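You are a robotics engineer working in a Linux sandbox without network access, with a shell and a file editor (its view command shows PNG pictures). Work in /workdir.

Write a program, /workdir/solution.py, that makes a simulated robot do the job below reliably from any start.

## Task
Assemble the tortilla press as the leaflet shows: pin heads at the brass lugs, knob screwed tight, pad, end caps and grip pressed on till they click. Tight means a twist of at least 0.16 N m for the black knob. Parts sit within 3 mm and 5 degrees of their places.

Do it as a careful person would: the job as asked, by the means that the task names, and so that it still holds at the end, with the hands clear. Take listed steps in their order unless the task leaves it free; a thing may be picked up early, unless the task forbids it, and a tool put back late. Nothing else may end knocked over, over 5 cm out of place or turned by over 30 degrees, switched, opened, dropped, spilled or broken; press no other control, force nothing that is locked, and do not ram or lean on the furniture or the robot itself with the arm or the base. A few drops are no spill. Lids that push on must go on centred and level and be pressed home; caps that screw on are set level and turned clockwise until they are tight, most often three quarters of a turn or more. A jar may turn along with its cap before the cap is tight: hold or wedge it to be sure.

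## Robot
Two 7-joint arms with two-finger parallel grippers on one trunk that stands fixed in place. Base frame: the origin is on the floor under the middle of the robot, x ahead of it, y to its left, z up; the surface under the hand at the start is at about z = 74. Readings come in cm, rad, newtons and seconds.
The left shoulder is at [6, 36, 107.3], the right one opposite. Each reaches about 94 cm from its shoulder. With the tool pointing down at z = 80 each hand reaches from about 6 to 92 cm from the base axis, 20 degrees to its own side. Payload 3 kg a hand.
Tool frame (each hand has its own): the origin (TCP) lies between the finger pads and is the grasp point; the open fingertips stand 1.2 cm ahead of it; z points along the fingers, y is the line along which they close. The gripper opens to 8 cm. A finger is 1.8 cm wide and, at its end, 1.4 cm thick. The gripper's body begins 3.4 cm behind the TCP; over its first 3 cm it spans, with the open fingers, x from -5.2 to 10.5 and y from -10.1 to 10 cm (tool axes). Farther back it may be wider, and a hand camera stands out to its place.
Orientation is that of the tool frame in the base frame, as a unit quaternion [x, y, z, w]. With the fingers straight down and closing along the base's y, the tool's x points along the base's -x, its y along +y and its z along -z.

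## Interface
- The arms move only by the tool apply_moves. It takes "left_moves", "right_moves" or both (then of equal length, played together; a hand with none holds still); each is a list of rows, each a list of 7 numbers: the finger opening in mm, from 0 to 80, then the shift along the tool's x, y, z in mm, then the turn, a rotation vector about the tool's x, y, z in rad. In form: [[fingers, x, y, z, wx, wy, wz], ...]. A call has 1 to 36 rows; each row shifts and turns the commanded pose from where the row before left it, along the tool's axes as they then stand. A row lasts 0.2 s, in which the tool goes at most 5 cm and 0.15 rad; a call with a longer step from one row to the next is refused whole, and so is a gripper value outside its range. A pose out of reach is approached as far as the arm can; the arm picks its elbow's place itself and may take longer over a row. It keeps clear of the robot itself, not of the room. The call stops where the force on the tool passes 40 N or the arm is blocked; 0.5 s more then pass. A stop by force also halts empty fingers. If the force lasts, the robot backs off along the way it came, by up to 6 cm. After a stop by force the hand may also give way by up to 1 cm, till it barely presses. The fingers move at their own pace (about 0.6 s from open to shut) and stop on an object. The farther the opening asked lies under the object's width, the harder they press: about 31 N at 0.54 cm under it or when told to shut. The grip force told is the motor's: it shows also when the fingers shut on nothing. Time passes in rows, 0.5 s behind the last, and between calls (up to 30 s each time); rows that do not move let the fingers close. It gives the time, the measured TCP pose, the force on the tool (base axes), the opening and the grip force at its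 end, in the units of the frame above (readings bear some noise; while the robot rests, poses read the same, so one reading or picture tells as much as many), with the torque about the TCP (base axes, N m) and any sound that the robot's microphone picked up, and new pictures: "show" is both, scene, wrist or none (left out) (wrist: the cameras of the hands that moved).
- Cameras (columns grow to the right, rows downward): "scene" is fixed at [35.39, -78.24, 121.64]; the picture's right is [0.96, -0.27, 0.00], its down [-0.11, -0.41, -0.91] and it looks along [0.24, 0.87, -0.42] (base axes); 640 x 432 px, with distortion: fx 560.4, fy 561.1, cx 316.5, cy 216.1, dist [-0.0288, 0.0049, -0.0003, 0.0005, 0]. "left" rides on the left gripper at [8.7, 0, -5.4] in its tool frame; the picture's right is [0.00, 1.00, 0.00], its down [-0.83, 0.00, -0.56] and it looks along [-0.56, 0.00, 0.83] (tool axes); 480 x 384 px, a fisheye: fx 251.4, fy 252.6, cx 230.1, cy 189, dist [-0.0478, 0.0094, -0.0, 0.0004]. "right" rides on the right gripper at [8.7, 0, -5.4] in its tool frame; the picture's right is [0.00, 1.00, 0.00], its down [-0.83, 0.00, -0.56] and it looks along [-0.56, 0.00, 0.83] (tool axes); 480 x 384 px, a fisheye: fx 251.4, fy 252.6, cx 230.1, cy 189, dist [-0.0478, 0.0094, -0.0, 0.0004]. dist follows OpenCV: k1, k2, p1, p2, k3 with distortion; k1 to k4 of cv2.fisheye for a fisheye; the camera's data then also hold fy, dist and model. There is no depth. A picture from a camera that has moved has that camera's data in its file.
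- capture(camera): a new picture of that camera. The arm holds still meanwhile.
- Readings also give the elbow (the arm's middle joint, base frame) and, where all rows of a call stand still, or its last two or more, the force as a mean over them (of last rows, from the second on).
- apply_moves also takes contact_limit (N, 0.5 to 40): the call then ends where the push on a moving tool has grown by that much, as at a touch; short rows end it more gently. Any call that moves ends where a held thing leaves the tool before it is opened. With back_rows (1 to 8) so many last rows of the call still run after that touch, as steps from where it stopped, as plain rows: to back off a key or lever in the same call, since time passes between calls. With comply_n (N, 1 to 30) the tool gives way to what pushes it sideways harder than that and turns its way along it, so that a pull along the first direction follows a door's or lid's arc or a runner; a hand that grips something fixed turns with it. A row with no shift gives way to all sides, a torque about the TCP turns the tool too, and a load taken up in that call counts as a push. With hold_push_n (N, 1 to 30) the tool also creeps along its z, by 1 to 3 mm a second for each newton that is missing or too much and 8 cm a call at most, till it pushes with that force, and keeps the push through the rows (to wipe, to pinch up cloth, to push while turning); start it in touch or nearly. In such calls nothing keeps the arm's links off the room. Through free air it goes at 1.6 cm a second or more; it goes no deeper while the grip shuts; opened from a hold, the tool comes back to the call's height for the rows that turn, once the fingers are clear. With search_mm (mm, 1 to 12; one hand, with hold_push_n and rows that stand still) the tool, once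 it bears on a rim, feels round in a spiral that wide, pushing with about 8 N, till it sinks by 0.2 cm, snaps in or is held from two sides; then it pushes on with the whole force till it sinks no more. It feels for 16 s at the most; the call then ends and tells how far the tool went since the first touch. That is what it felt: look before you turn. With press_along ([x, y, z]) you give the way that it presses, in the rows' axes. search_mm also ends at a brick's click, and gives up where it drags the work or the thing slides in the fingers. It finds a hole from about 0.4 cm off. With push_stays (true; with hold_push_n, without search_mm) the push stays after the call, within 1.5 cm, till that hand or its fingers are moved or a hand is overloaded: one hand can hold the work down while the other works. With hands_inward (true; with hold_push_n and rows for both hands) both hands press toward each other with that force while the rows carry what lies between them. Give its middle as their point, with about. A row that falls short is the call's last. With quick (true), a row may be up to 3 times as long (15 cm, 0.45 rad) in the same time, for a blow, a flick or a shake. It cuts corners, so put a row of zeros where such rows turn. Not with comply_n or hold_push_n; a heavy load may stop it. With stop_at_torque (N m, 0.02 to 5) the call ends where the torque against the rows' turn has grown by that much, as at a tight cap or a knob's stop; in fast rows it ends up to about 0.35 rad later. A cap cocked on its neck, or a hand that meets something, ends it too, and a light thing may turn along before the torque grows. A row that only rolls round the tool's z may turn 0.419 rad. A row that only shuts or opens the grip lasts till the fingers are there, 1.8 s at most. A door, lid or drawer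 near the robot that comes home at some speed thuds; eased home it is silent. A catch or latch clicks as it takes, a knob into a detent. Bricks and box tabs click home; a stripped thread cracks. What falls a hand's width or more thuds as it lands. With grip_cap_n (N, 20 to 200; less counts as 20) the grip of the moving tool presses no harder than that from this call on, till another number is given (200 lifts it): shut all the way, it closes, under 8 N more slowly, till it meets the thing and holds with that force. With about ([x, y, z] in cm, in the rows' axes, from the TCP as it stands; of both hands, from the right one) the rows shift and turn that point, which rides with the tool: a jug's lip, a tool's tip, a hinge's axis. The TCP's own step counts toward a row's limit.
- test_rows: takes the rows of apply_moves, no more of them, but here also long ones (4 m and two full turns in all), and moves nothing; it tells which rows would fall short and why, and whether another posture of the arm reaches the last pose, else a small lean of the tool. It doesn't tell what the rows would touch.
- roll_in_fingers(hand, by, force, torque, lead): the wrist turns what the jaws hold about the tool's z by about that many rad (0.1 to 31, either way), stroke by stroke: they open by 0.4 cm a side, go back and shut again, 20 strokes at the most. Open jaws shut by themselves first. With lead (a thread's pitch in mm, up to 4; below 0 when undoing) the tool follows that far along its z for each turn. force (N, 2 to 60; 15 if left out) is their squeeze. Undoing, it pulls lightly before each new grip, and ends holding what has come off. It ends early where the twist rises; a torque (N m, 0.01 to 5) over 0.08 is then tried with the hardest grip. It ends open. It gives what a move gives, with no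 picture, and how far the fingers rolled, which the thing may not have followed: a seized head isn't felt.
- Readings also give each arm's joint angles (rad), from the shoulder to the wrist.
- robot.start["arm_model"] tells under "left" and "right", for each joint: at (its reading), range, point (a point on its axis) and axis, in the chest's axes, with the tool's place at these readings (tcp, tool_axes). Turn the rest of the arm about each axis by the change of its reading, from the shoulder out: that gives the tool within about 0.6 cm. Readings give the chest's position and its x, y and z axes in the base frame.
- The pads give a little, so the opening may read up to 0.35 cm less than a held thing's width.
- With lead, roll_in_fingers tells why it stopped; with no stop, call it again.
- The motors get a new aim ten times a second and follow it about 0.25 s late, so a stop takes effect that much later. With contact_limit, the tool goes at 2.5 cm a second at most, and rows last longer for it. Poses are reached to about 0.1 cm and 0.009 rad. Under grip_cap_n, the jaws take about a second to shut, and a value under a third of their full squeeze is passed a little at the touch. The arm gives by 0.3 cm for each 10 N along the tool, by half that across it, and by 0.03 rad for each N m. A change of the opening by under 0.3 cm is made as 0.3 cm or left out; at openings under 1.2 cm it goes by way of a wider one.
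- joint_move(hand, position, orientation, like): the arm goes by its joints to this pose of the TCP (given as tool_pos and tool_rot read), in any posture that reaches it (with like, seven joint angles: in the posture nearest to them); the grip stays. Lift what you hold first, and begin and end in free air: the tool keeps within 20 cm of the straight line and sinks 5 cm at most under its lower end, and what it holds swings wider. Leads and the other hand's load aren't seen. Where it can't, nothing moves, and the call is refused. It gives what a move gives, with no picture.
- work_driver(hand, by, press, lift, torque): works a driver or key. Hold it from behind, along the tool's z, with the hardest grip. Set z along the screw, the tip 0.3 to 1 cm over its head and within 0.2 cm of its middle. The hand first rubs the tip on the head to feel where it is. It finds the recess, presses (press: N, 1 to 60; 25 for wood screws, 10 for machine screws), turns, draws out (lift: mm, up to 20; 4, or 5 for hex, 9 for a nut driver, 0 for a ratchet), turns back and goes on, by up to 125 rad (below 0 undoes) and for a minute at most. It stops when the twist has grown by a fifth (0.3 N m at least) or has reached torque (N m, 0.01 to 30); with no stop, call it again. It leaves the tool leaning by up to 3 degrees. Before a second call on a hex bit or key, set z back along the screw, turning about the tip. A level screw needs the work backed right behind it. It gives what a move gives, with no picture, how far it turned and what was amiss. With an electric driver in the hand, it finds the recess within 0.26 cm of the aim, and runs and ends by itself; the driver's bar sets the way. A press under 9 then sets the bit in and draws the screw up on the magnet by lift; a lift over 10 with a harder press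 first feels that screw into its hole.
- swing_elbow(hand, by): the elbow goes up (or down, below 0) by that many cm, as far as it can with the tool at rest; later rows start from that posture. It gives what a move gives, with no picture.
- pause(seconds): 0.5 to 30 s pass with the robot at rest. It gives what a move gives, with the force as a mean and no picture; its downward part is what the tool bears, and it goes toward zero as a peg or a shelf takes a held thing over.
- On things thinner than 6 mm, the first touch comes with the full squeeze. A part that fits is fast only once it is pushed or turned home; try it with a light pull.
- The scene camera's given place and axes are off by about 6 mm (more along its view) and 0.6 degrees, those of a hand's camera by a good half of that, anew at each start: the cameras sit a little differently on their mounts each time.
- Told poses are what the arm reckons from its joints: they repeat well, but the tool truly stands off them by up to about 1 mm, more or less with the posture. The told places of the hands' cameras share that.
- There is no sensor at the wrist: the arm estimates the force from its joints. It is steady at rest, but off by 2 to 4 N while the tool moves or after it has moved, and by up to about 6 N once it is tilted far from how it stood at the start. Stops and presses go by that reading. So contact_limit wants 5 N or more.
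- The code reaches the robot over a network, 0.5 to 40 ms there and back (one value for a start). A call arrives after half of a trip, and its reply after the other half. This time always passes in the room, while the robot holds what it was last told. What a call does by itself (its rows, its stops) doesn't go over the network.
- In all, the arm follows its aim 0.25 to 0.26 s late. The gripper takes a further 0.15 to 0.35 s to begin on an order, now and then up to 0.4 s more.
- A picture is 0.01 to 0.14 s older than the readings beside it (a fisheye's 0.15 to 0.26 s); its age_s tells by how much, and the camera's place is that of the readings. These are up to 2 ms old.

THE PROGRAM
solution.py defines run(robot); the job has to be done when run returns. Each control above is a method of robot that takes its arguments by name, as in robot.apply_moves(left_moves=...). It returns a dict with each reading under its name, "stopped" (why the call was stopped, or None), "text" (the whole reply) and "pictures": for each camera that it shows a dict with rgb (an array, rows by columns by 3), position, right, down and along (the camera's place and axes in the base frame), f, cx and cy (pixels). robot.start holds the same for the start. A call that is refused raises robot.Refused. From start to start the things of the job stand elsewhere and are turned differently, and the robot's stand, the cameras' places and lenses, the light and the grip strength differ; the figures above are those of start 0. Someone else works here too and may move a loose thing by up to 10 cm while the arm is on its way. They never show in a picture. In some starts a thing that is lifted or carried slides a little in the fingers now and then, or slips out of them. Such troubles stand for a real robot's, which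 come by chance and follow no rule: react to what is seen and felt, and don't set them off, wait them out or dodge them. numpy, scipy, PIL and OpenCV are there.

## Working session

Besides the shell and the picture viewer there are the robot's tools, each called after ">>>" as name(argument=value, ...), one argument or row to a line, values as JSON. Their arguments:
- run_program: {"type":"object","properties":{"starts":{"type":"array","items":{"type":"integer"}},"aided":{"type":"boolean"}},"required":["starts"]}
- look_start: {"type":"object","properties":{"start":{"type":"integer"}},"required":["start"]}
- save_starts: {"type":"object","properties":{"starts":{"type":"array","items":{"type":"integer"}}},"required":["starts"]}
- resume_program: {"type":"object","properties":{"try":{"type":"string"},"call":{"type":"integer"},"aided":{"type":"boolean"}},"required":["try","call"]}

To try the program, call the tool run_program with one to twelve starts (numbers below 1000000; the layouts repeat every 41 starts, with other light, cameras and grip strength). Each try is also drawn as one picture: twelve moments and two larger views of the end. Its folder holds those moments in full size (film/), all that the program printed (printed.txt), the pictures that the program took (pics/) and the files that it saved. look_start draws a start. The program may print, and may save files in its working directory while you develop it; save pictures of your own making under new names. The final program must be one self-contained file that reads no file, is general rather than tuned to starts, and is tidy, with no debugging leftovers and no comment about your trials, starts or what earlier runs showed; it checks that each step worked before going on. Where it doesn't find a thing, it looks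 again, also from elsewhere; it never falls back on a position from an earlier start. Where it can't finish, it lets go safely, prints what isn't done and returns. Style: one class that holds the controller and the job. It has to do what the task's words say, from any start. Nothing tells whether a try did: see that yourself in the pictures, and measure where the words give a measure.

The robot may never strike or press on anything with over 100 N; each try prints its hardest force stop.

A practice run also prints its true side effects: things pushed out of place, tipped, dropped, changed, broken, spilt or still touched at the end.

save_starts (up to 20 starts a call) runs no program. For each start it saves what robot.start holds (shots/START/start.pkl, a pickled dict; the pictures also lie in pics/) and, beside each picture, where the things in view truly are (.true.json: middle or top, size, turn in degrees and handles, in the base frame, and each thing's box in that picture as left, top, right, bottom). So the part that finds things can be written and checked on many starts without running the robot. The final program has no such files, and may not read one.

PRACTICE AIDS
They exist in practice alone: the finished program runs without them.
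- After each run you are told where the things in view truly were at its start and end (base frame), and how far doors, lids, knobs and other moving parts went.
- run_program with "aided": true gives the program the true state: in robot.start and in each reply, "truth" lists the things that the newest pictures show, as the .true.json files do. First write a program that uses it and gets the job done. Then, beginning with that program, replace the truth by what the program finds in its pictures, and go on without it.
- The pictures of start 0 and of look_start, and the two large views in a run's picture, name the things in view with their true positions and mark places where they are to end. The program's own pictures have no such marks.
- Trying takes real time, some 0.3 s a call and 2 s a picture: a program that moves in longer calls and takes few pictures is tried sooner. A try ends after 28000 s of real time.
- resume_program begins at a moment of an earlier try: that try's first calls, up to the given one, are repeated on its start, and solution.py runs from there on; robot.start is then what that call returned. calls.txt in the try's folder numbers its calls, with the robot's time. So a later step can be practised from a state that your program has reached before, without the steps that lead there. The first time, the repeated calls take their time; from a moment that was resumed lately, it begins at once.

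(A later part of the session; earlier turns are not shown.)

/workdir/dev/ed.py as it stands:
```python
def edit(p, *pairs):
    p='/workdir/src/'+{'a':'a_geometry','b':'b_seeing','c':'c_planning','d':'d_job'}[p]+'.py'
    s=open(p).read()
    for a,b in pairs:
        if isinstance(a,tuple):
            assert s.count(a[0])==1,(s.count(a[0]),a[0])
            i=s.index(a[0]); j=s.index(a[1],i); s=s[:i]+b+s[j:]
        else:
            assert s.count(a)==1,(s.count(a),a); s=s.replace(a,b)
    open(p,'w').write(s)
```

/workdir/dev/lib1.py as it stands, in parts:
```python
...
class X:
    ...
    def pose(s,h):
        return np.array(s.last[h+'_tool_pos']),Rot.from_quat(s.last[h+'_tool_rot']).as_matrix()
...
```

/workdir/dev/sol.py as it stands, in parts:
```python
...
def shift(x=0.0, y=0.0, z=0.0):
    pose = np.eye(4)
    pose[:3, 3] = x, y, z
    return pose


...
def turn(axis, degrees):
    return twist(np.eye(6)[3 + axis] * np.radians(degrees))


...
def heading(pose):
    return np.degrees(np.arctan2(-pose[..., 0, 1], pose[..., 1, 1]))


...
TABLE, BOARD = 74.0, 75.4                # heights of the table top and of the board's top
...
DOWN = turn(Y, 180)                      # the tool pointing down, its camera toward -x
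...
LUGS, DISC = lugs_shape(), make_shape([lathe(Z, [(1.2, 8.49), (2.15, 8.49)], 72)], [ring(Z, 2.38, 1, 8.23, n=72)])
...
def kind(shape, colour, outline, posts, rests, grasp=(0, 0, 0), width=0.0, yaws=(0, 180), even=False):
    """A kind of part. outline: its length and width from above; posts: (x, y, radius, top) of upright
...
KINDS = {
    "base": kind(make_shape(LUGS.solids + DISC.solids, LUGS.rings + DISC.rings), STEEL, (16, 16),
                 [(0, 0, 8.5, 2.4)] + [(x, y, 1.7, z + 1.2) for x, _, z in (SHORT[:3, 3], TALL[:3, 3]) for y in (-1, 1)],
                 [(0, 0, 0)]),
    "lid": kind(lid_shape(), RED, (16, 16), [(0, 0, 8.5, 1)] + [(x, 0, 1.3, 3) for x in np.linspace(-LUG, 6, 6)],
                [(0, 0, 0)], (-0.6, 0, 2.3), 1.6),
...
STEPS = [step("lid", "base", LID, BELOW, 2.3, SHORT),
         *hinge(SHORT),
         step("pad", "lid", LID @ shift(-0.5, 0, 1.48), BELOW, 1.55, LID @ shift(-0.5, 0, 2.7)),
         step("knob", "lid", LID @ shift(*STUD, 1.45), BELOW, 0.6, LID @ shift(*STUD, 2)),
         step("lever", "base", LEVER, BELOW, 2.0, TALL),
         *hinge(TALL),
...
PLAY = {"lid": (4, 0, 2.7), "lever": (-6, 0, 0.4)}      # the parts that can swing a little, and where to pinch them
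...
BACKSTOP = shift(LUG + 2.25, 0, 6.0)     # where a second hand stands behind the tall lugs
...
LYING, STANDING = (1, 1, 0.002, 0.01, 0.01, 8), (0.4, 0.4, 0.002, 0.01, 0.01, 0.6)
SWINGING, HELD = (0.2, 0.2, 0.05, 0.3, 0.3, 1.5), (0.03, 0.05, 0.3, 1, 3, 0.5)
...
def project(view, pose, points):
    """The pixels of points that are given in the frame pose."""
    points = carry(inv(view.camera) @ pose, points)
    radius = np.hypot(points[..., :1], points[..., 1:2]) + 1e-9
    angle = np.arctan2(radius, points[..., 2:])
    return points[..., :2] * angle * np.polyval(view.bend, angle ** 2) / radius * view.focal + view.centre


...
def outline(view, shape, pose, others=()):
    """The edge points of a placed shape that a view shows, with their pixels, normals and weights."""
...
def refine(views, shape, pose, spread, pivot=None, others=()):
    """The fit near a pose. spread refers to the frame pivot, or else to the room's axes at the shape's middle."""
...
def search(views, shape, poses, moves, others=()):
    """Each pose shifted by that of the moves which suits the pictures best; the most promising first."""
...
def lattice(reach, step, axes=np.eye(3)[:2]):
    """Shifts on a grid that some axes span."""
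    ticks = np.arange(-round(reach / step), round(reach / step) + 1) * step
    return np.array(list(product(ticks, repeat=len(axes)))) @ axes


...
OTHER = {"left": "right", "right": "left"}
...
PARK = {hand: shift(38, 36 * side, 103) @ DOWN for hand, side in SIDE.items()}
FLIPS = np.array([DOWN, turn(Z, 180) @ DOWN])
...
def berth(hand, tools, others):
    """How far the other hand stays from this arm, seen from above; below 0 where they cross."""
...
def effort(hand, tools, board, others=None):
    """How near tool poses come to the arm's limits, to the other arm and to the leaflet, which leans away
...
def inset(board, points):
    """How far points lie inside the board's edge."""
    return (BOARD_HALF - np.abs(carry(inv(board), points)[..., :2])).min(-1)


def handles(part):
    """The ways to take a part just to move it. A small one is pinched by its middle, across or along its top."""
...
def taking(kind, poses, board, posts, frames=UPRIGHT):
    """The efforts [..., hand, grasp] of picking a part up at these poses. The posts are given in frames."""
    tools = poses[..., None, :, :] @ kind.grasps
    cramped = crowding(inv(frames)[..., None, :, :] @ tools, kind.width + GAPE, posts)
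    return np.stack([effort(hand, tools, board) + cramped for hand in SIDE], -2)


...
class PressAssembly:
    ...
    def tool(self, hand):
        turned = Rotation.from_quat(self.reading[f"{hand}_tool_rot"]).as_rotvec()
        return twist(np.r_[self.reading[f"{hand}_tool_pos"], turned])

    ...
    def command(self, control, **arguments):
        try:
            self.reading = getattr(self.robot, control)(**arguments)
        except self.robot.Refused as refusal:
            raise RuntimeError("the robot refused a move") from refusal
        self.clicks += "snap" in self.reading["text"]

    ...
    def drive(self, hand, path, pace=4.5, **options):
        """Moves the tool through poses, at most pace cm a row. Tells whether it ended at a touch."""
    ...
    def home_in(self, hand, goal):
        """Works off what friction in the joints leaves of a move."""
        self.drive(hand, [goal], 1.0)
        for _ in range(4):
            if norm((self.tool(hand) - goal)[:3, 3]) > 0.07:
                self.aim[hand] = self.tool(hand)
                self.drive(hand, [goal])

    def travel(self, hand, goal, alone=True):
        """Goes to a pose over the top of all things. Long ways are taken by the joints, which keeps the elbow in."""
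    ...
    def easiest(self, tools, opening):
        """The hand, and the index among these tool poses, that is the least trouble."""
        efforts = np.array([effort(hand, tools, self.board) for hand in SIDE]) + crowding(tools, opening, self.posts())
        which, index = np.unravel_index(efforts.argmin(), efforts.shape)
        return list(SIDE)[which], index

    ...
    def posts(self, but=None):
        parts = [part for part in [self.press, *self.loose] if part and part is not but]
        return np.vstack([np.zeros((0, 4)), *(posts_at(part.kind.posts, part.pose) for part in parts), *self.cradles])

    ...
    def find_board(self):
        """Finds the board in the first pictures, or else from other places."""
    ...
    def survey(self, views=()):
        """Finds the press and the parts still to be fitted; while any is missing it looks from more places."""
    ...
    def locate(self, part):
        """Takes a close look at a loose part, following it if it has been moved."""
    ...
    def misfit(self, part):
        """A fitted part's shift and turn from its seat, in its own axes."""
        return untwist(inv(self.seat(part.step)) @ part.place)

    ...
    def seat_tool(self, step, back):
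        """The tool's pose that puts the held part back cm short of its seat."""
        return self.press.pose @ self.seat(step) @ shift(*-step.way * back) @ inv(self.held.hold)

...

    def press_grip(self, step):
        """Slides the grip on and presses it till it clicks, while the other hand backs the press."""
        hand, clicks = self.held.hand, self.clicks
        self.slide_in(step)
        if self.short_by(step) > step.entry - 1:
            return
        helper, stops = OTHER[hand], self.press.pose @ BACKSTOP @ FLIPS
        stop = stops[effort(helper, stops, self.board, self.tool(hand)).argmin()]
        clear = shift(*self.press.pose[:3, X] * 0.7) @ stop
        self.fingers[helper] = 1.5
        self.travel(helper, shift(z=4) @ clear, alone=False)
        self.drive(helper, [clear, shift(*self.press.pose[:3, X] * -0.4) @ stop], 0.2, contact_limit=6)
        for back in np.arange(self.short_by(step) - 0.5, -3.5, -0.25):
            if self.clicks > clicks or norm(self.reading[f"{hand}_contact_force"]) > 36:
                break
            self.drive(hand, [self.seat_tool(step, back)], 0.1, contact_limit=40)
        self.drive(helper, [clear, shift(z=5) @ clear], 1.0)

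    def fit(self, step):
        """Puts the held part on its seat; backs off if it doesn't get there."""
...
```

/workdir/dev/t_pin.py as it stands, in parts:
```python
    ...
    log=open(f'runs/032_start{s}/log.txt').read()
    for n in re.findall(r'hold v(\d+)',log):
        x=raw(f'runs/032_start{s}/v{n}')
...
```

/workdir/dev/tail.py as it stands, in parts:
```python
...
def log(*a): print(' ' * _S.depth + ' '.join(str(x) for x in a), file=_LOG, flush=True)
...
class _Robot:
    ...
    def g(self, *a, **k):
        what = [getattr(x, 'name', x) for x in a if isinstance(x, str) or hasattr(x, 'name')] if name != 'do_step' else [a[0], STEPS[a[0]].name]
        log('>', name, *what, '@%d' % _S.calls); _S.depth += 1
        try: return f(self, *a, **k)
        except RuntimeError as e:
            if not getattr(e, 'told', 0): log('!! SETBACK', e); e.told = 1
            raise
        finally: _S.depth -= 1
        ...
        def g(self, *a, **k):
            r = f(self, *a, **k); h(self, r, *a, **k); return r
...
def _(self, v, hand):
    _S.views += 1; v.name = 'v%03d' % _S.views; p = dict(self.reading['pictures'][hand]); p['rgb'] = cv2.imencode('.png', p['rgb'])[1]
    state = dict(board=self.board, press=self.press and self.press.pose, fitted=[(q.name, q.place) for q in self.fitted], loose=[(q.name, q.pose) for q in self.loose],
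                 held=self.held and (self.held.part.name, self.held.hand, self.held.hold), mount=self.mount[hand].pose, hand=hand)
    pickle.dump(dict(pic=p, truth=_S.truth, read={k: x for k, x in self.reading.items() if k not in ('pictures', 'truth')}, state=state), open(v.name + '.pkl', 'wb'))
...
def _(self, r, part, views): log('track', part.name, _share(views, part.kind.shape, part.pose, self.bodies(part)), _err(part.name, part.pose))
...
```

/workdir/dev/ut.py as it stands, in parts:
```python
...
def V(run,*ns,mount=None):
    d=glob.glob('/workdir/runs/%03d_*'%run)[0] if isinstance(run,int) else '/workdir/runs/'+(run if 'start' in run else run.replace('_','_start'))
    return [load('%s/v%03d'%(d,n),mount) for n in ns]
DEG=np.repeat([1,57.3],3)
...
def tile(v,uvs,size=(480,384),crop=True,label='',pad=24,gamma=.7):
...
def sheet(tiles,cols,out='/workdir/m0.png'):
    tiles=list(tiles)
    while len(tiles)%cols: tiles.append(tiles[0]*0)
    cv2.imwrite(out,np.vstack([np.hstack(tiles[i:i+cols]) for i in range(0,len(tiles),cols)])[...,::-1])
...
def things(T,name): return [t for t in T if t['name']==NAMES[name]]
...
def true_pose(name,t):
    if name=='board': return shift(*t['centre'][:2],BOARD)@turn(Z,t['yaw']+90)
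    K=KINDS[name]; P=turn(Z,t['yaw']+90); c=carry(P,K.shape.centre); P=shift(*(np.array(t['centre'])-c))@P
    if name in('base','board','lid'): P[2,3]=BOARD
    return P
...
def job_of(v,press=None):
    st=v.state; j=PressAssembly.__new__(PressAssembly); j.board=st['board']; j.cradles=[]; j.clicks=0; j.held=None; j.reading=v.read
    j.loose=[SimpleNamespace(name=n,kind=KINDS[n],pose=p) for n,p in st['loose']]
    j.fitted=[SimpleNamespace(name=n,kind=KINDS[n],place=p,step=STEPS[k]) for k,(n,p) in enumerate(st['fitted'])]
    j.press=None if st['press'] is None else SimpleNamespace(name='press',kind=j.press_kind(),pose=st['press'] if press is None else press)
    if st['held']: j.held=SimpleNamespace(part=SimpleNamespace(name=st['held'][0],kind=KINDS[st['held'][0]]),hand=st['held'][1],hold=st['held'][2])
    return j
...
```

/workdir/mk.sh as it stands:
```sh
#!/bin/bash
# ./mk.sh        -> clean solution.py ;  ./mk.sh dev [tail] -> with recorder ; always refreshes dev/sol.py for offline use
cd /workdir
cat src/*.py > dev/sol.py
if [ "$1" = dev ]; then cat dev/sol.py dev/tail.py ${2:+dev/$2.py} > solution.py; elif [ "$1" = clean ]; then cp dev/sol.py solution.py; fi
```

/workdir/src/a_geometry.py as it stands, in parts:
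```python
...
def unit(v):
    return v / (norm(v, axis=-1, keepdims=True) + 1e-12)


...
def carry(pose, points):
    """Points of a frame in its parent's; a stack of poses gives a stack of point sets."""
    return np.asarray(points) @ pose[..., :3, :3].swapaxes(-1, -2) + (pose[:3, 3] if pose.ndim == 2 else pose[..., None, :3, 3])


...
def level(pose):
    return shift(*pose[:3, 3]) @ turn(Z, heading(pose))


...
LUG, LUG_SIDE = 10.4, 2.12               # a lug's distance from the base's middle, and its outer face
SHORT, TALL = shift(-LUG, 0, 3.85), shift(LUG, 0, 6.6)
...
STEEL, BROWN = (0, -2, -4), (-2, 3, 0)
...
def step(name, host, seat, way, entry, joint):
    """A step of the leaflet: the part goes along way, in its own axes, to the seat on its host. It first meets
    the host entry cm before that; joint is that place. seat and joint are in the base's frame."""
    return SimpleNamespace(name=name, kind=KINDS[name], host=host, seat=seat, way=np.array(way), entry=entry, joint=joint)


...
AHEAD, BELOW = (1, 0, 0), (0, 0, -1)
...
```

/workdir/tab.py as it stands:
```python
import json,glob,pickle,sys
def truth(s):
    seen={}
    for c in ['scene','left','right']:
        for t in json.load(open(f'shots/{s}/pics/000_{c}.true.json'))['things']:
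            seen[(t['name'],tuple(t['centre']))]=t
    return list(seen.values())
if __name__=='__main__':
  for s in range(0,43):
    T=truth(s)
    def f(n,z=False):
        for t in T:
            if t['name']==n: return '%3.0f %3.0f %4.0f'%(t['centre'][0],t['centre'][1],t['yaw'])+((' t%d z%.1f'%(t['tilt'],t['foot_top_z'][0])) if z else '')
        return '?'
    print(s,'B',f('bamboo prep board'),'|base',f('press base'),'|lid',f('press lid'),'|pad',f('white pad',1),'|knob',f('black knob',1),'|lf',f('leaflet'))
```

```bash
cd /workdir; cat > /tmp/t.py <<'E'
from ut import *
T=[]
for v in V('033_36',24,25,27,29):
    j=job_of(v); T.append(tile(v,[outline(v,KINDS['cap'].shape,v.tool@j.held.hold).pixels[::3]],(320,256),pad=70))
print(len(glob.glob('runs/033_start36/v*')))
v=V('033_7',40)[0]; j=job_of(v); p=[p for p in j.loose if p.name=='pad'][0]
T.append(tile(v,[outline(v,p.kind.shape,p.pose).pixels[::3]],(320,256),pad=120)); print(p.pose, inset(j.board,p.pose[:3,3]))
n=len(glob.glob('runs/033_start36/v*'))
for v in V('033_36',n-1,n):
    j=job_of(v); p=[p for p in j.loose if p.name=='cap'][0]
    T.append(tile(v,[outline(v,p.kind.shape,p.pose).pixels[::3]],(320,256),pad=220))
print(p.pose, inset(j.board,p.pose[:3,3]))
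print([taking(w,p.pose,j.board,j.posts(p)) for w in handles(p)])
sheet(T,4)
E
./py /tmp/t.py; for k in lid pin cap pad knob lever grip; do echo -n "$k: "; cat runs/03[23]*/log.txt | awk -v k=$k '/> pick/{n=$4} /^ *hold /{if(n==k) print $4}' | sort -n | awk '{a[NR]=$1} END{print NR, a[1],a[2],a[3],a[4],a[6],a[8],a[10],a[15],a[int(NR/2)]}'; done
```

```text
63
[[-0.7  -0.   -0.72 31.99]
 [-0.72  0.    0.7   8.48]
 [-0.    1.   -0.   75.15]
 [ 0.    0.    0.    1.  ]] -1.1031558272829827
[[-0.13 -0.99 -0.   47.11]
 [ 0.99 -0.13 -0.   12.45]
 [ 0.   -0.    1.   74.8 ]
 [ 0.    0.    0.    1.  ]] -1.0499672478341253
[array([[15.02, 15.02],
       [15.02, 15.02]]), array([[13.08, 27.82],
       [26.66, 14.55]])]
lid: 61 0.50 0.52 0.52 0.54 0.54 0.59 0.62 0.65 0.66
pin: 172 0.30 0.33 0.36 0.37 0.38 0.39 0.40 0.43 0.53
cap: 142 0.09 0.10 0.10 0.12 0.13 0.14 0.27 0.40 0.67
pad: 52 0.52 0.55 0.55 0.56 0.60 0.61 0.61 0.65 0.71
knob: 61 0.16 0.33 0.37 0.37 0.37 0.40 0.41 0.43 0.46
lever: 40 0.66 0.68 0.71 0.75 0.76 0.76 0.77 0.79 0.80
grip: 90 0.50 0.51 0.54 0.54 0.55 0.55 0.56 0.58 0.66
```

View /workdir/m0.png

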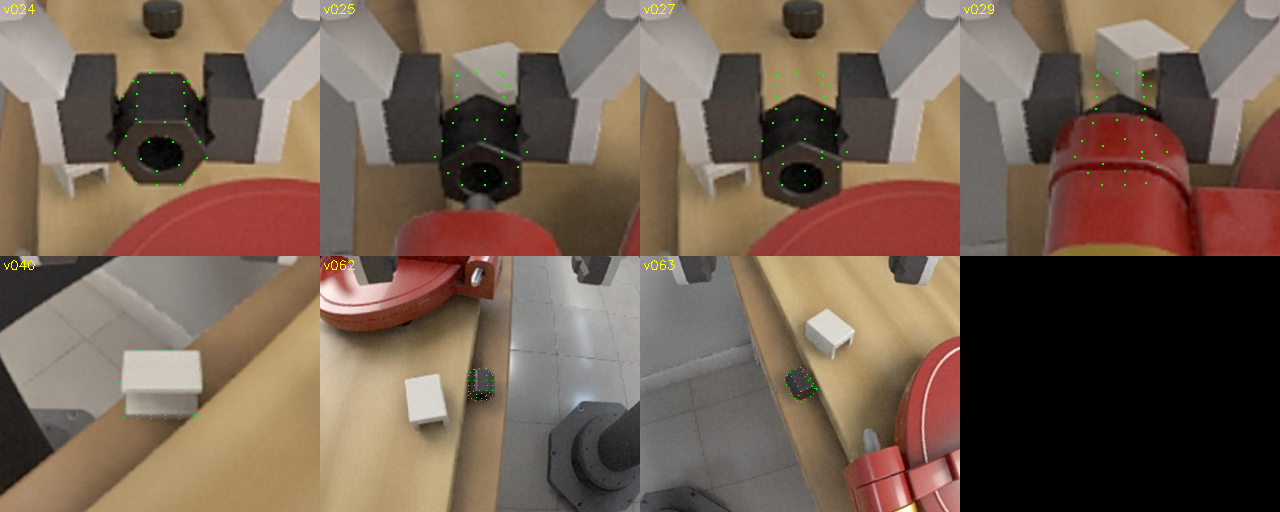

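```bash
cd /workdir; grep -n -E "v12[3-9]|set_right|put_down" runs/033_start35/log.txt | sed 's/  */ /g' | cut -c1-170; grep -l "share 0.16" runs/03[23]*/log.txt; cat > /tmp/t.py <<'E'
from ut import *
T=[]
for v in V('033_35',126,128,129,130):
    j=job_of(v); T.append(tile(v,[outline(v,j.press.kind.shape,j.press.pose).pixels[::2]],(480,384),pad=30))
print([(p.name,j.misfit(p)*DEG) for p in j.fitted])
v=V('033_2',53)[0]; j=job_of(v); T.append(tile(v,[outline(v,j.press.kind.shape,j.press.pose).pixels[::2]],(480,384),pad=30))
sheet(T,3)
E
./py /tmp/t.py
```

```text
226: > put_down @276
242: > put_down @299
269: > put_down @340
284: > put_down @365
300: > put_down @391
355: > set_right lid @463
514: > put_down @636
613: hold v123 share 0.76 [ 0. -0.02 0.31 -1.3 -2.25 -0.17] err [ 0.11 -0.06 -0.09] dyaw 0.4 tilt 91
615: hold v124 share 0.63 [ 0.01 -0.02 0.3 -0.94 -2.44 -0.21] err [-0.13 0.02 -0.08] dyaw -0.2 tilt 91
616: find press v124 | share 0.52 at [61.15 -4.33 75.4 ] h -17 up 1.00 err [-0.35 -0.13 0.01] dyaw -2.4 tilt 0
620: hold v125 share 0.75 [ 0.01 -0.02 0.3 -1.08 -2.04 -0.2 ] err [ 0.11 -0.08 -0.03] dyaw 0.5 tilt 92
621: measure lid ['v125'] share 0.68 misfit [ 0.39 0.63 -0.12 -0.07 0.32 4.24] err [ 0.43 0.13 -0.11] dyaw 1.9 tilt 0
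622: measure lever ['v125'] share 0.63 misfit [-0.18 0.18 -0.05 0.16 0.13 -0.31] err [-0.07 -0.27 -0.05] dyaw -1.6 tilt 90
623: press ['v125'] share 0.51 at [61.45 -4.5 ] -17.3 err [-0.05 -0.3 0.01] dyaw -2.3 tilt 0
625: hold v126 share 0.72 [ 0.01 -0.02 0.32 -1.21 -2.23 -0.22] err [ 0.1 -0.01 -0.05] dyaw 0.5 tilt 89
626: measure lid ['v125', 'v126'] share 0.62 misfit [ 0.37 0.62 -0.13 -0.09 0.33 4.3 ] err [ 0.42 0.13 -0.12] dyaw 2.0 tilt 0
627: measure lever ['v125', 'v126'] share 0.60 misfit [-0.2 0.21 -0.06 0.15 0.1 -0.19] err [-0.07 -0.24 -0.06] dyaw -1.5 tilt 90
628: press ['v125', 'v126'] share 0.51 at [61.45 -4.5 ] -17.3 err [-0.05 -0.3 0.01] dyaw -2.3 tilt 0
654: > put_down @773
657: hold v127 share 0.73 [ 0.01 -0.02 0.3 -0.87 -2.47 -0.3 ] err [ 0.02 -0.11 -0.05] dyaw -0.3 tilt 89
665: find press v129 | share 0.48 at [60.94 -4.6 75.4 ] h -19 up 1.00 err [-0.56 -0.4 0.01] dyaw -4.2 tilt 0
667: > set_right lid @794
678: > set_right lid @812
689: > set_right lid @830
700: > set_right lid @848
runs/033_start35/log.txt
[('lid', array([ 0.37,  0.62, -0.13, -0.09,  0.33,  4.3 ])), ('pin', array([-0.3 , -0.03, -0.05,  0.  , -0.63,  0.4 ])), ('cap', array([ 0.46, -0.01, -0.04, -0.01, -0.04,  0.05])), ('pad', array([ 0.02,  0.01,  0.11, -0.13,  0.23,  0.02])), ('knob', array([ 0.01,  0.03, -0.46, -0.05,  0.07, -0.02])), ('lever', array([-0.2 ,  0.21, -0.06,  0.15,  0.1 , -0.19])), ('pin', array([-0.28, -0.02, -0.06,  0.03,  0.01, -0.09])), ('cap', array([ 0.45,  0.05,  0.01, -0.13,  0.05, -0.07]))]
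```

View /workdir/m0.png

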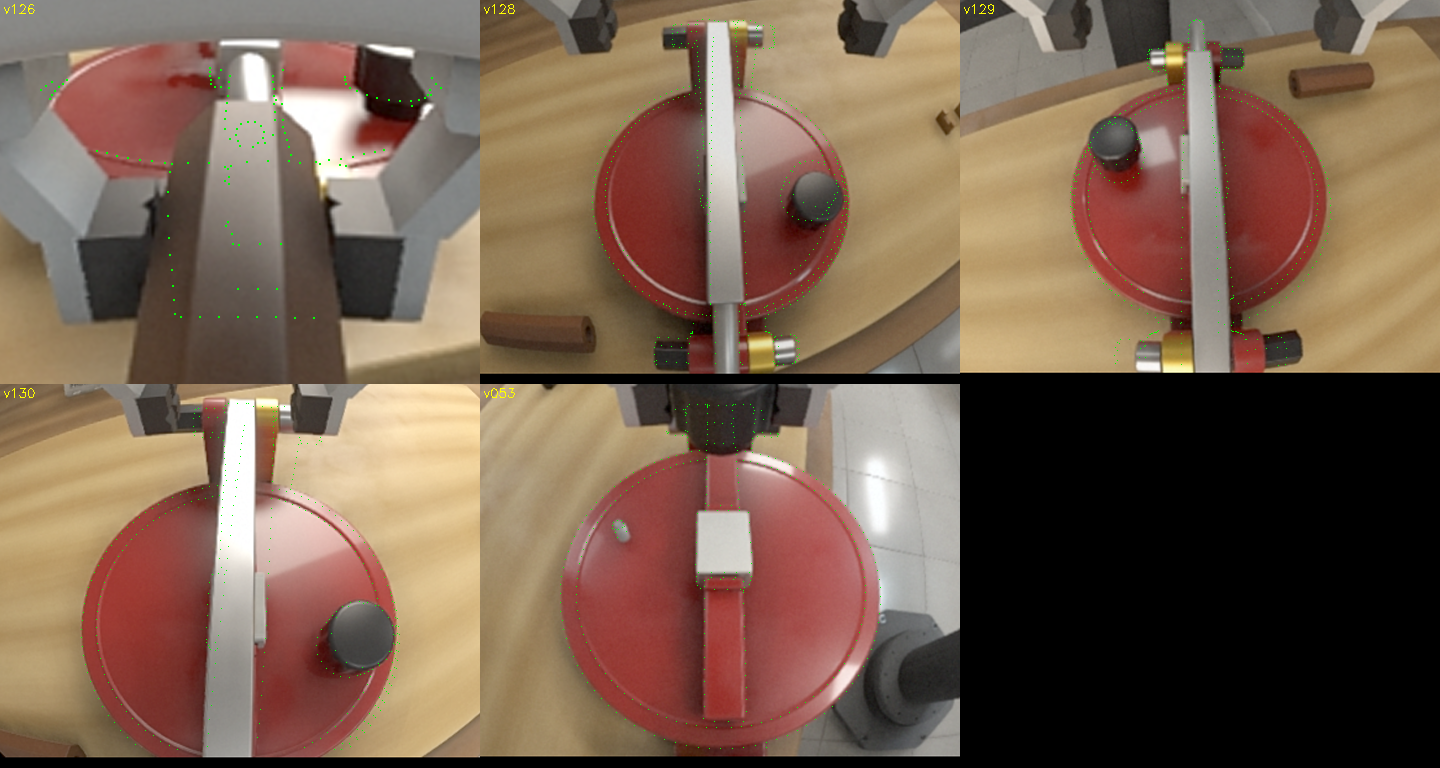

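```bash
cd /workdir; cat > /tmp/t.py <<'E'
from ut import *
for r,n in (('033_12',109),('033_35',118)):
    v=V(r,n)[0]; j=job_of(v); t=j.seat_tool(STEPS[8],0); stops=j.press.pose@BACKSTOP@FLIPS
    print(r,heading(j.press.pose),heading(t@DOWN),t[:3,3],effort('right',stops,j.board,t),[heading(s@DOWN) for s in stops],berth('right',stops,t),berth('left',t,stops), v.read['left_joint angles'],v.read['left_elbow'])
for f in sorted(glob.glob('runs/03[23]_*')):
    L=open(f+'/log.txt').read()
    if 'press_grip' not in L: continue
    import re
    i=L.index('> press_grip'); n=int(re.findall(r'hold v(\d+)',L[:i])[-1])
    v=V(f[5:],n)[0]; j=job_of(v); t=j.seat_tool(STEPS[8],0); stops=j.press.pose@BACKSTOP@FLIPS; o=OTHER[v.hand]
    k=effort(o,stops,j.board,t).argmin(); s=stops[k]
    print(f[5:],v.hand,'press',j.press.pose[:2,3],'%.0f tool %.0f stop %.0f berth %.1f %.1f'%(heading(j.press.pose),heading(t),heading(s),berth(o,s,t),berth(v.hand,t,s)),'fails',L.count("SETBACK the grip didn"))
E
./py /tmp/t.py
```

```text
033_12 -10.65151315074823 -10.852227947214413 [49.56  1.72 82.25] [0.82 0.82] [np.float64(-10.65151315074823), np.float64(169.34848684925177)] [14.47 14.47] [23.94 23.94] [0.73, 0.344, -0.014, 2.363, 0.024, 0.435, 0.504] [19.8, 23.8, 134.32]
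033_35 -15.237687336404878 -15.233002020639338 [50.7  -1.07 82.48] [0.7 0.7] [np.float64(-15.237687336404878), np.float64(164.7623126635951)] [14.8 14.8] [23.91 23.91] [0.744, 0.401, -0.014, 2.231, 0.091, 0.571, 0.387] [20.79, 22.6, 133.2]
032_start0 left press [61.45 10.45] -132 tool -132 stop 48 berth 23.9 21.4 fails 0
032_start1 left press [59.42  3.52] -131 tool -131 stop 49 berth 24.0 22.6 fails 0
032_start14 right press [59.51  3.12] 32 tool 32 stop -148 berth 19.4 24.0 fails 0
032_start22 left press [57.41 -9.11] -157 tool -157 stop 23 berth 23.9 19.8 fails 0
032_start27 right press [58.01 -4.53] 15 tool 16 stop 15 berth 17.2 24.0 fails 0
032_start3 right press [58.34 -8.63] 15 tool 15 stop -165 berth 17.7 24.0 fails 0
032_start38 right press [58.65 -5.76] 46 tool 46 stop -134 berth 23.0 23.9 fails 0
032_start5 left press [59.96 -8.53] -125 tool -125 stop 55 berth 23.9 23.8 fails 0
033_start12 left press [60.64 -0.45] -11 tool -11 stop -11 berth 14.5 23.9 fails 4
033_start2 right press [56.71  6.34] 104 tool 104 stop -76 berth 24.0 24.0 fails 0
033_start20 left press [57.13 -0.15] -105 tool -104 stop 75 berth 23.9 23.9 fails 0
033_start22 left press [56.74 -4.8 ] -133 tool -133 stop 47 berth 24.0 23.3 fails 0
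033_start35 left press [61.55 -4.09] -15 tool -15 stop -15 berth 14.8 23.9 fails 3
033_start4 right press [58.16  5.55] 40 tool 41 stop -140 berth 20.7 23.8 fails 7
033_start6 left press [66.89 -8.76] -31 tool -30 stop -31 berth 17.4 24.0 fails 0
033_start8 right press [59.82 -9.77] 33 tool 33 stop 33 berth 21.5 23.9 fails 0
033_start9 right press [53.63  5.18] 29 tool 30 stop -151 berth 18.8 23.8 fails 0
```

```bash
cd /workdir; cat > dev/x_two.py <<'E'

def dev_run(job):
    job.survey(job.find_board())
    # two arms
    P = shift(60.64, -0.45, BOARD + 3) @ turn(Z, -11)
    tool = P @ STEPS[8].seat @ KINDS['grip'].grasps[0]; stop = P @ BACKSTOP @ FLIPS[0]
    job.fingers = {'left': 2.6, 'right': 1.5}
    job.travel('left', tool @ shift(2)); job.travel('right', stop, alone=False)
    for k in range(4):
        rows = [[26, -5, 0, 0, 0, 0, 0]] * 2
        log('TEST', job.robot.r.test_rows(left_moves=rows)['text'][:300])
        job.command('apply_moves', left_moves=rows, contact_limit=40)
        log('POS', job.tool('left')[:3, 3], [l for l in job.reading['text'].split('\n') if not re.match(r'(left|right)_(tool|cont|ft|open|fing|joint)|chest', l)])
    job.aim['left'] = job.tool('left')
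    job.drive('left', [tool @ shift(5)]); log('BACK', job.tool('left')[:3, 3], (tool @ shift(5))[:3, 3])
    job.travel('right', PARK['right'], alone=False)
    lever = next(p for p in job.loose if p.name == 'lever')
    for h0, rise, far, side in ((1.0, 1.0, 3, 1), (1.0, 1.0, 3, -1), (0.7, 1.3, 2.6, 1), (0.7, 1.3, 2.6, -1), (1.25, .5, 3, 1), (1.25, .5, 3, -1)):
        job.locate(lever)
        log('TRUTH', [(t['centre'], t['yaw'], t['tilt']) for t in _S.truth if t['name'] == 'press lever'], 'next', h0, rise, far, side)
        grasps = lever.pose @ shift(1.3, side * 0.9, h0 + 1.2 - 0.8) @ FLIPS
        hand, k = job.easiest(grasps, 4)
        job.fingers[hand] = 4.0
        job.travel(hand, shift(z=3) @ grasps[k]); job.home_in(hand, grasps[k])
        end = shift(*lever.pose[:3, Y] * side * (far + .3) + [0, 0, rise]) @ grasps[k]
        job.drive(hand, [end], 0.2); job.rise(hand)
    job.locate(lever)
    log('TRUTH', [(t['centre'], t['yaw'], t['tilt']) for t in _S.truth if t['name'] == 'press lever'])
E
./mk.sh dev x_two
```

```text
(no output)
```

>>> run_program(
  starts=[12,47],
  aided=true,
)

```text
start 12: the program ran to its end; ended at 230 s after 120 calls; force stops 0; side effects: none; picture: runs/034_start12/film.png
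truly, at the start (base frame, cm): press base middle [61.0, -0.5, 79.3], turned -100.0 degrees; press lid middle [74.3, 25.1, 76.9], turned -104.0 degrees; press lever middle [66.3, -36.5, 76.2], turned -92.0 degrees; steel pin middle [53.8, -21.7, 77.0], turned 178.0 degrees; steel pin middle [60.3, -22.0, 77.0], turned 178.0 degrees; white pad middle [55.8, 14.5, 76.3], turned -92.0 degrees; black knob middle [47.6, 26.1, 75.5], turned -93.0 degrees; wooden grip middle [73.3, -29.8, 76.7], turned -92.0 degrees; black end cap middle [69.6, -16.2, 76.2], turned 88.0 degrees; black end cap middle [75.4, -21.9, 76.2], turned 88.0 degrees; bamboo prep board middle [67.2, -1.0, 75.5], turned -92.0 degrees
truly, at the end (base frame, cm): press base middle [61.0, -0.5, 79.3], turned -100.0 degrees; press lid middle [74.3, 25.1, 76.9], turned -104.0 degrees; press lever middle [66.4, -36.2, 76.2], turned -92.0 degrees; steel pin middle [53.8, -21.7, 77.0], turned 178.0 degrees; steel pin middle [60.3, -22.0, 77.0], turned 178.0 degrees; white pad middle [55.8, 14.5, 76.3], turned -92.0 degrees; black knob middle [47.6, 26.1, 75.5], turned -93.0 degrees; wooden grip middle [73.3, -29.8, 76.7], turned -92.0 degrees; black end cap middle [69.6, -16.2, 76.2], turned 88.0 degrees; black end cap middle [75.4, -21.9, 76.2], turned 88.0 degrees; bamboo prep board middle [67.2, -1.0, 75.5], turned -92.0 degrees; short stadium wall middle [82.0, -69.5, 77.7], turned 0.0 degrees
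setbacks: []

start 47: the program ran to its end; ended at 231 s after 122 calls; force stops 0; side effects: none; picture: runs/034_start47/film.png
truly, at the start (base frame, cm): press base middle [69.9, -7.0, 79.3], turned -104.0 degrees; press lid middle [76.3, 14.6, 76.9], turned -88.0 degrees; press lever middle [65.9, -42.1, 76.2], turned -90.0 degrees; steel pin middle [52.8, -27.9, 77.0], turned -180.0 degrees; steel pin middle [59.3, -27.9, 77.0], turned -180.0 degrees; white pad middle [52.7, 1.2, 76.3], turned -167.0 degrees; black knob middle [51.4, 31.7, 76.8], turned 38.0 degrees; wooden grip middle [72.6, -35.1, 76.7], turned -90.0 degrees; black end cap middle [68.3, -21.7, 76.2], turned 89.0 degrees; black end cap middle [74.3, -27.1, 76.2], turned 89.0 degrees; bamboo prep board middle [65.3, -6.6, 75.5], turned -90.0 degrees
truly, at the end (base frame, cm): press base middle [69.9, -7.0, 79.3], turned -104.0 degrees; press lid middle [76.3, 14.6, 76.9], turned -88.0 degrees; press lever middle [65.8, -42.6, 76.2], turned -96.0 degrees; steel pin middle [52.8, -27.9, 77.0], turned -180.0 degrees; steel pin middle [59.3, -27.9, 77.0], turned -180.0 degrees; white pad middle [52.7, 1.2, 76.3], turned -167.0 degrees; black knob middle [51.4, 31.7, 76.8], turned 38.0 degrees; wooden grip middle [72.7, -34.5, 76.7], turned -103.0 degrees; black end cap middle [68.3, -21.7, 76.2], turned 89.0 degrees; black end cap middle [74.3, -27.1, 76.2], turned 89.0 degrees; bamboo prep board middle [65.3, -6.6, 75.5], turned -90.0 degrees; short stadium wall middle [82.0, -74.5, 77.7], turned 0.0 degrees; short stadium wall middle [82.0, -78.5, 77.7], turned 0.0 degrees
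setbacks: []
```

```bash
cd /workdir; grep -E "TEST|POS|BACK|TRUTH|SETB|Error" runs/034_start12/log.txt | cut -c1-420; grep -E "TRUTH|SETB|Error" runs/034_start47/log.txt | cut -c1-200
```

```text
TEST every row is in reach
POS [48.71  1.88 85.27] ['clock: 51.6', 'left_elbow: [19.61, 23.3, 134.09]', 'right_elbow: [32.91, -23.0, 120.58]', "left joints allow a turn about the tool's z of: [4.712, -2.269]"]
TEST left hand would fall short: row 2 (row 2: the arm would meet the other arm; short by 0.4 cm and 0.0 rad; no clear posture reaches the last pose from here; it does with the tool turned by [-0.262, 0.052, 0.0] rad about the base axes)
POS [49.29  1.78 85.29] ['clock: 52.5', 'left_elbow: [19.88, 23.21, 133.91]', 'left hand out of reach, approached as far as the arm can: row 2 (row 2: the arm would meet the other arm; short by 0.4 cm and 0.0 rad)', 'right_elbow: [32.91, -23.0, 120.58]', "left joints allow a turn about the tool's z of: [1.92, -1.047]"]
TEST left hand would fall short: row 1, 2 (row 1: the arm would meet the other arm; short by 0.5 cm and 0.0 rad; no clear posture reaches the last pose from here; it does with the tool turned by [-0.262, 0.052, 0.0] rad about the base axes)
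POS [49.29  1.79 85.28] ['clock: 53.2', 'left_elbow: [19.88, 23.21, 133.91]', 'left hand out of reach, approached as far as the arm can: row 1 (row 1: the arm would meet the other arm; short by 0.5 cm and 0.0 rad)', 'right_elbow: [32.91, -23.0, 120.58]', "left joints allow a turn about the tool's z of: [1.92, -1.047]"]
TEST left hand would fall short: row 1, 2 (row 1: the arm would meet the other arm; short by 0.5 cm and 0.0 rad; no clear posture reaches the last pose from here; it does with the tool turned by [-0.262, 0.052, 0.0] rad about the base axes)
POS [49.29  1.79 85.29] ['clock: 54.0', 'left_elbow: [19.88, 23.21, 133.91]', 'left hand out of reach, approached as far as the arm can: row 1 (row 1: the arm would meet the other arm; short by 0.5 cm and 0.0 rad)', 'right_elbow: [32.91, -23.0, 120.58]', "left joints allow a turn about the tool's z of: [1.92, -1.047]"]
BACK [44.86  2.64 85.31] [44.79  2.63 85.3 ]
TRUTH [([66.3, -36.5, 76.2], -92.0, 90)] next 1.0 1.0 3 1
TRUTH [([66.4, -34.7, 76.2], -92.0, 90)] next 1.0 1.0 3 -1
TRUTH [([66.3, -36.4, 76.2], -92.0, 90)] next 0.7 1.3 2.6 1
TRUTH [([66.4, -34.6, 76.2], -92.0, 90)] next 0.7 1.3 2.6 -1
TRUTH [([66.3, -36.4, 76.2], -92.0, 90)] next 1.25 0.5 3 1
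TRUTH [([66.4, -34.3, 76.2], -93.0, 90)] next 1.25 0.5 3 -1
TRUTH [([66.4, -36.2, 76.2], -92.0, 90)]
TRUTH [([65.9, -42.1, 76.2], -90.0, 90)] next 1.0 1.0 3 1
TRUTH [([65.9, -40.6, 76.2], -90.0, 90)] next 1.0 1.0 3 -1
TRUTH [([65.9, -42.3, 76.2], -92.0, 90)] next 0.7 1.3 2.6 1
TRUTH [([66.0, -40.6, 76.2], -92.0, 90)] next 0.7 1.3 2.6 -1
TRUTH [([65.9, -42.3, 76.2], -93.0, 90)] next 1.25 0.5 3 1
TRUTH [([66.0, -40.4, 76.2], -95.0, 90)] next 1.25 0.5 3 -1
TRUTH [([65.8, -42.6, 76.2], -96.0, 90)]
```

```bash
cd /workdir; cat > /tmp/t.py <<'E'
from ut import *
import re
T=[]
for r in ('034_start12','034_start47'):
    L=open('runs/'+r+'/log.txt').read()
    ns=[int(re.findall(r'find lever v(\d+)',part)[-1]) for part in L.split('TRUTH')[:-1]]
    for v in V(r,*ns):
        t=things(v.truth,'lever')[0]; P=true_pose('lever',t)
        px=project(v,P,np.array([(8,0,0),(12,1,1),(12,-1,-1)])); T.append(tile(v,[px],(180,180),pad=40))
for v in V('033_33',114,120,121):
    j=job_of(v); P=[p for p in j.loose if p.name=='lever'][0].pose
    px=project(v,P,np.array([(8,0,0),(12,1,1),(12,-1,-1)])); T.append(tile(v,[px],(180,180),pad=40))
sheet(T,7)
E
./py /tmp/t.py
```

```text
(no output)
```

View /workdir/m0.png

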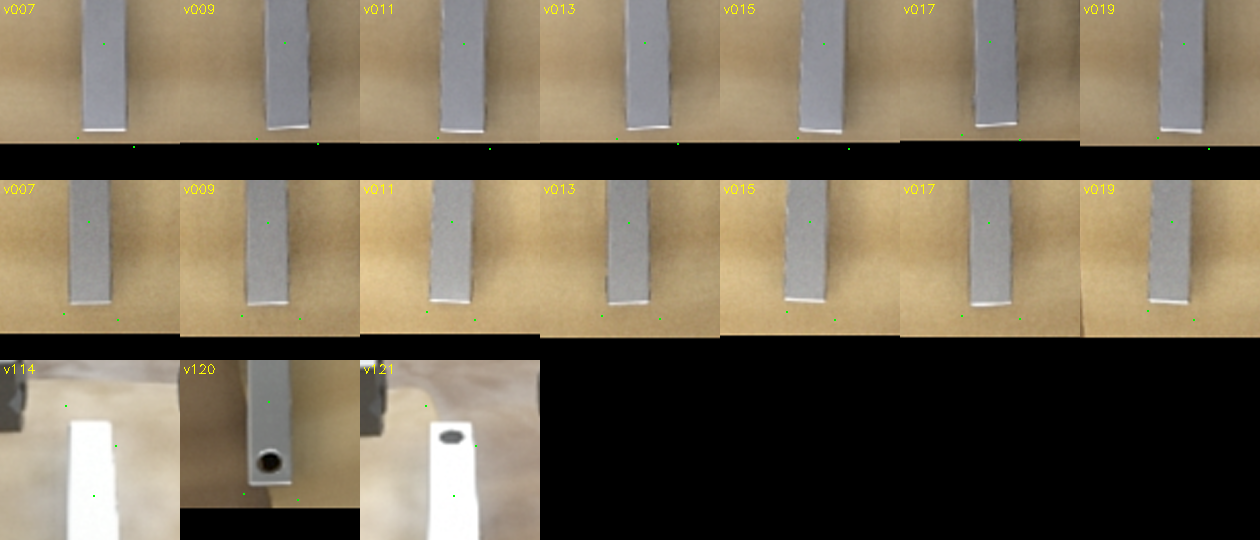

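```bash
cd /workdir
cat > /tmp/t.py <<'E'
from ut import *
def wh(v,j):
    if j.held: v.screens.append((j.held.part.kind.shape,v.tool@j.held.hold))
vs=V('033_35',123,124); j=job_of(vs[1])
for v in vs: wh(v,j)
print([(p.name,j.misfit(p)*DEG) for p in j.fitted if p.name in PLAY], heading(j.press.pose))
sh=j.press.kind.shape
for yaw in range(-6,7,2):
    f=refine(vs,sh,j.press.pose@turn(Z,yaw),LYING); g=refine(vs,LUGS,j.press.pose@turn(Z,yaw),STANDING,others=[(DISC,j.press.pose)]+[(p.kind.shape,j.press.pose@p.place) for p in j.fitted])
    print(yaw,'whole %.1f %.2f ev %.0f'%(heading(f.pose),f.share,f.evidence),f.pose[:2,3],'| lugs %.1f %.2f'%(heading(g.pose),g.share),g.pose[:2,3])
print([ (t['centre'],t['yaw']) for t in things(vs[1].truth,'base')+things(vs[1].truth,'lid')+things(vs[1].truth,'lever')])
sheet([tile(v,[outline(v,sh,j.press.pose).pixels[::2]],(640,512),pad=30) for v in vs],2)
E
./py /tmp/t.py
```

```text
[('lid', array([ 0.29,  0.23, -0.1 , -0.02,  0.27,  1.99])), ('lever', array([-0.14,  0.07, -0.05,  0.16,  0.14,  0.04]))] -15.49965932066427
-6 whole -21.9 0.44 ev 451 [61.15 -4.3 ] | lugs -21.7 0.22 [61.62 -4.18]
-4 whole -18.8 0.48 ev 568 [61.18 -4.32] | lugs -19.5 0.11 [61.44 -4.5 ]
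-2 whole -17.3 0.52 ev 695 [61.15 -4.33] | lugs -17.3 0.36 [61.57 -3.83]
0 whole -17.2 0.52 ev 695 [61.17 -4.32] | lugs -15.3 0.60 [61.44 -4.15]
2 whole -14.0 0.50 ev 635 [61.2  -4.33] | lugs -14.9 0.43 [61.4 -4.2]
4 whole -12.6 0.48 ev 554 [61.16 -4.36] | lugs -11.5 0.09 [61.49 -4.3 ]
6 whole -10.5 0.45 ev 473 [61.16 -4.37] | lugs -9.0 0.21 [61.5  -4.08]
[([61.5, -4.2, 79.3], -105.0), ([60.1, -3.8, 79.3], -105.0), ([61.4, -4.0, 82.0], -106.0)]
```

View /workdir/m0.png

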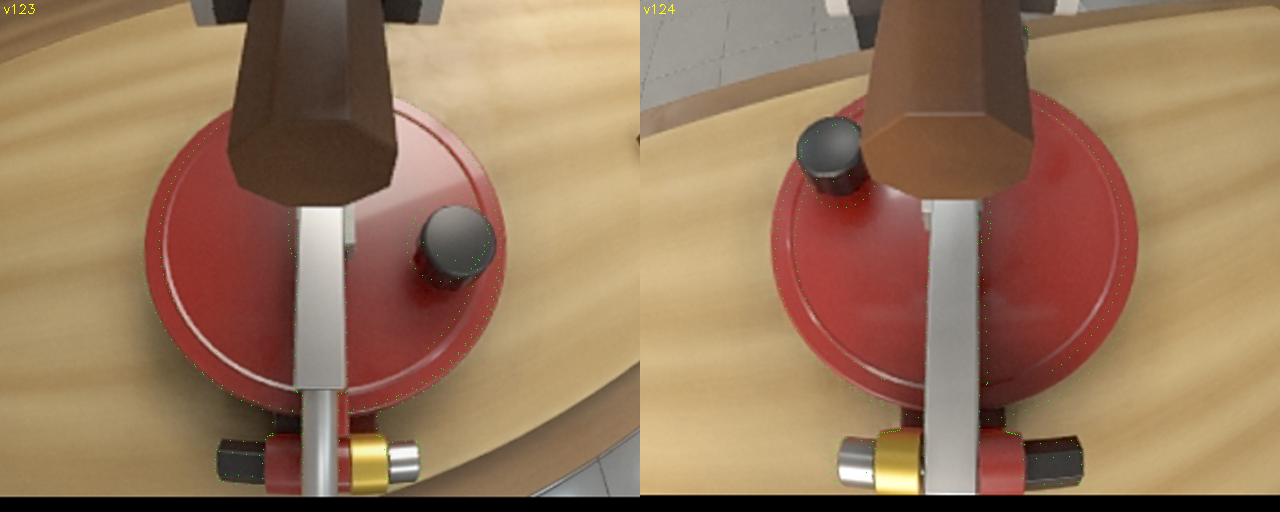

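```bash
cd /workdir; cp -r src src_033; ./py - <<'E'
from ed import edit
edit('a',
("""                  STEEL, (23, 1.8), [(x, 0, 1.1, 0.8) for x in np.linspace(-10.6, 10.6, 13)], [(0.8, 0, 0)],""",
 """                  STEEL, (23, 1.8), [(x, 0, 1.1, 0.8) for x in np.linspace(-10.6, 10.6, 13)], [(0.8, 0, 0), (0.8, 90, 0)],"""),
("""def hinge(lug):
    return [step("pin", "base", lug @ shift(y=-LUG_SIDE) @ turn(Z, 90), AHEAD, 5.8, lug),
            step("cap", "base", lug @ shift(0, 3.51, -0.07) @ turn(Z, -90), AHEAD, 1.05, lug)]
""","""def hinge(lug, roll):
    \"\"\"The steps for a pin and its cap. Both are rolled about their axis, which keeps the fingers off the lid's rim.\"\"\"
    return [step("pin", "base", lug @ shift(y=-LUG_SIDE) @ turn(Y, roll) @ turn(Z, 90), AHEAD, 5.8, lug),
            step("cap", "base", lug @ shift(0, 3.51, -0.07) @ turn(Y, roll) @ turn(Z, -90), AHEAD, 1.05, lug)]
"""),
("*hinge(SHORT),","*hinge(SHORT, -7),"),("*hinge(TALL),","*hinge(TALL, 0),"))
edit('b',("SWINGING, HELD = (0.2, 0.2, 0.05, 0.3, 0.3, 1.5),","SWINGING, HELD = (0.2, 0.1, 0.002, 0.01, 0.01, 1.5),"),
("""    if kind.outline[0] > 2 * kind.outline[1]:
        best = max(fits, key=lambda fit: fit.evidence).pose
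        middle = shift(*carry(best, shape.centre))
        ways = search(views, shape, [best, middle @ turn(Z, 180) @ inv(middle) @ best],
                      lattice(0.45 * shape.radius, 0.1, level(best)[:3, [X]].T), others)
        fits += [refine(views, shape, pose, LYING, others=others) for pose in ways]
""","""    best = max(fits, key=lambda fit: fit.evidence).pose
    if kind.outline[0] > 2 * kind.outline[1] and abs(best[Z, X]) < 0.5:
        middle = shift(*carry(best, shape.centre))
        rolls = [turn(X, 90 * k) for k in range(1 + (kind is KINDS["lever"]))]
        ways = [middle @ turn(Z, yaw) @ inv(middle) @ best @ roll for yaw in (0, 180) for roll in rolls]
        ways = search(views, shape, ways, lattice(0.45 * shape.radius, 0.1, unit(best[:3, X] * [1, 1, 0])[None]), others)
        fits += [refine(views, shape, pose, LYING, others=others) for pose in ways]
"""))
E
grep -n "def heading" -A3 src/a_geometry.py; ./py - <<'E'
from ut import *
print(turn(Y,-7)[:3,:3])
E
```

```text
49:def heading(pose):
50-    return np.degrees(np.arctan2(-pose[..., 0, 1], pose[..., 1, 1]))
51-
52-
[[ 0.99  0.   -0.12]
 [ 0.    1.    0.  ]
 [ 0.12  0.    0.99]]
```

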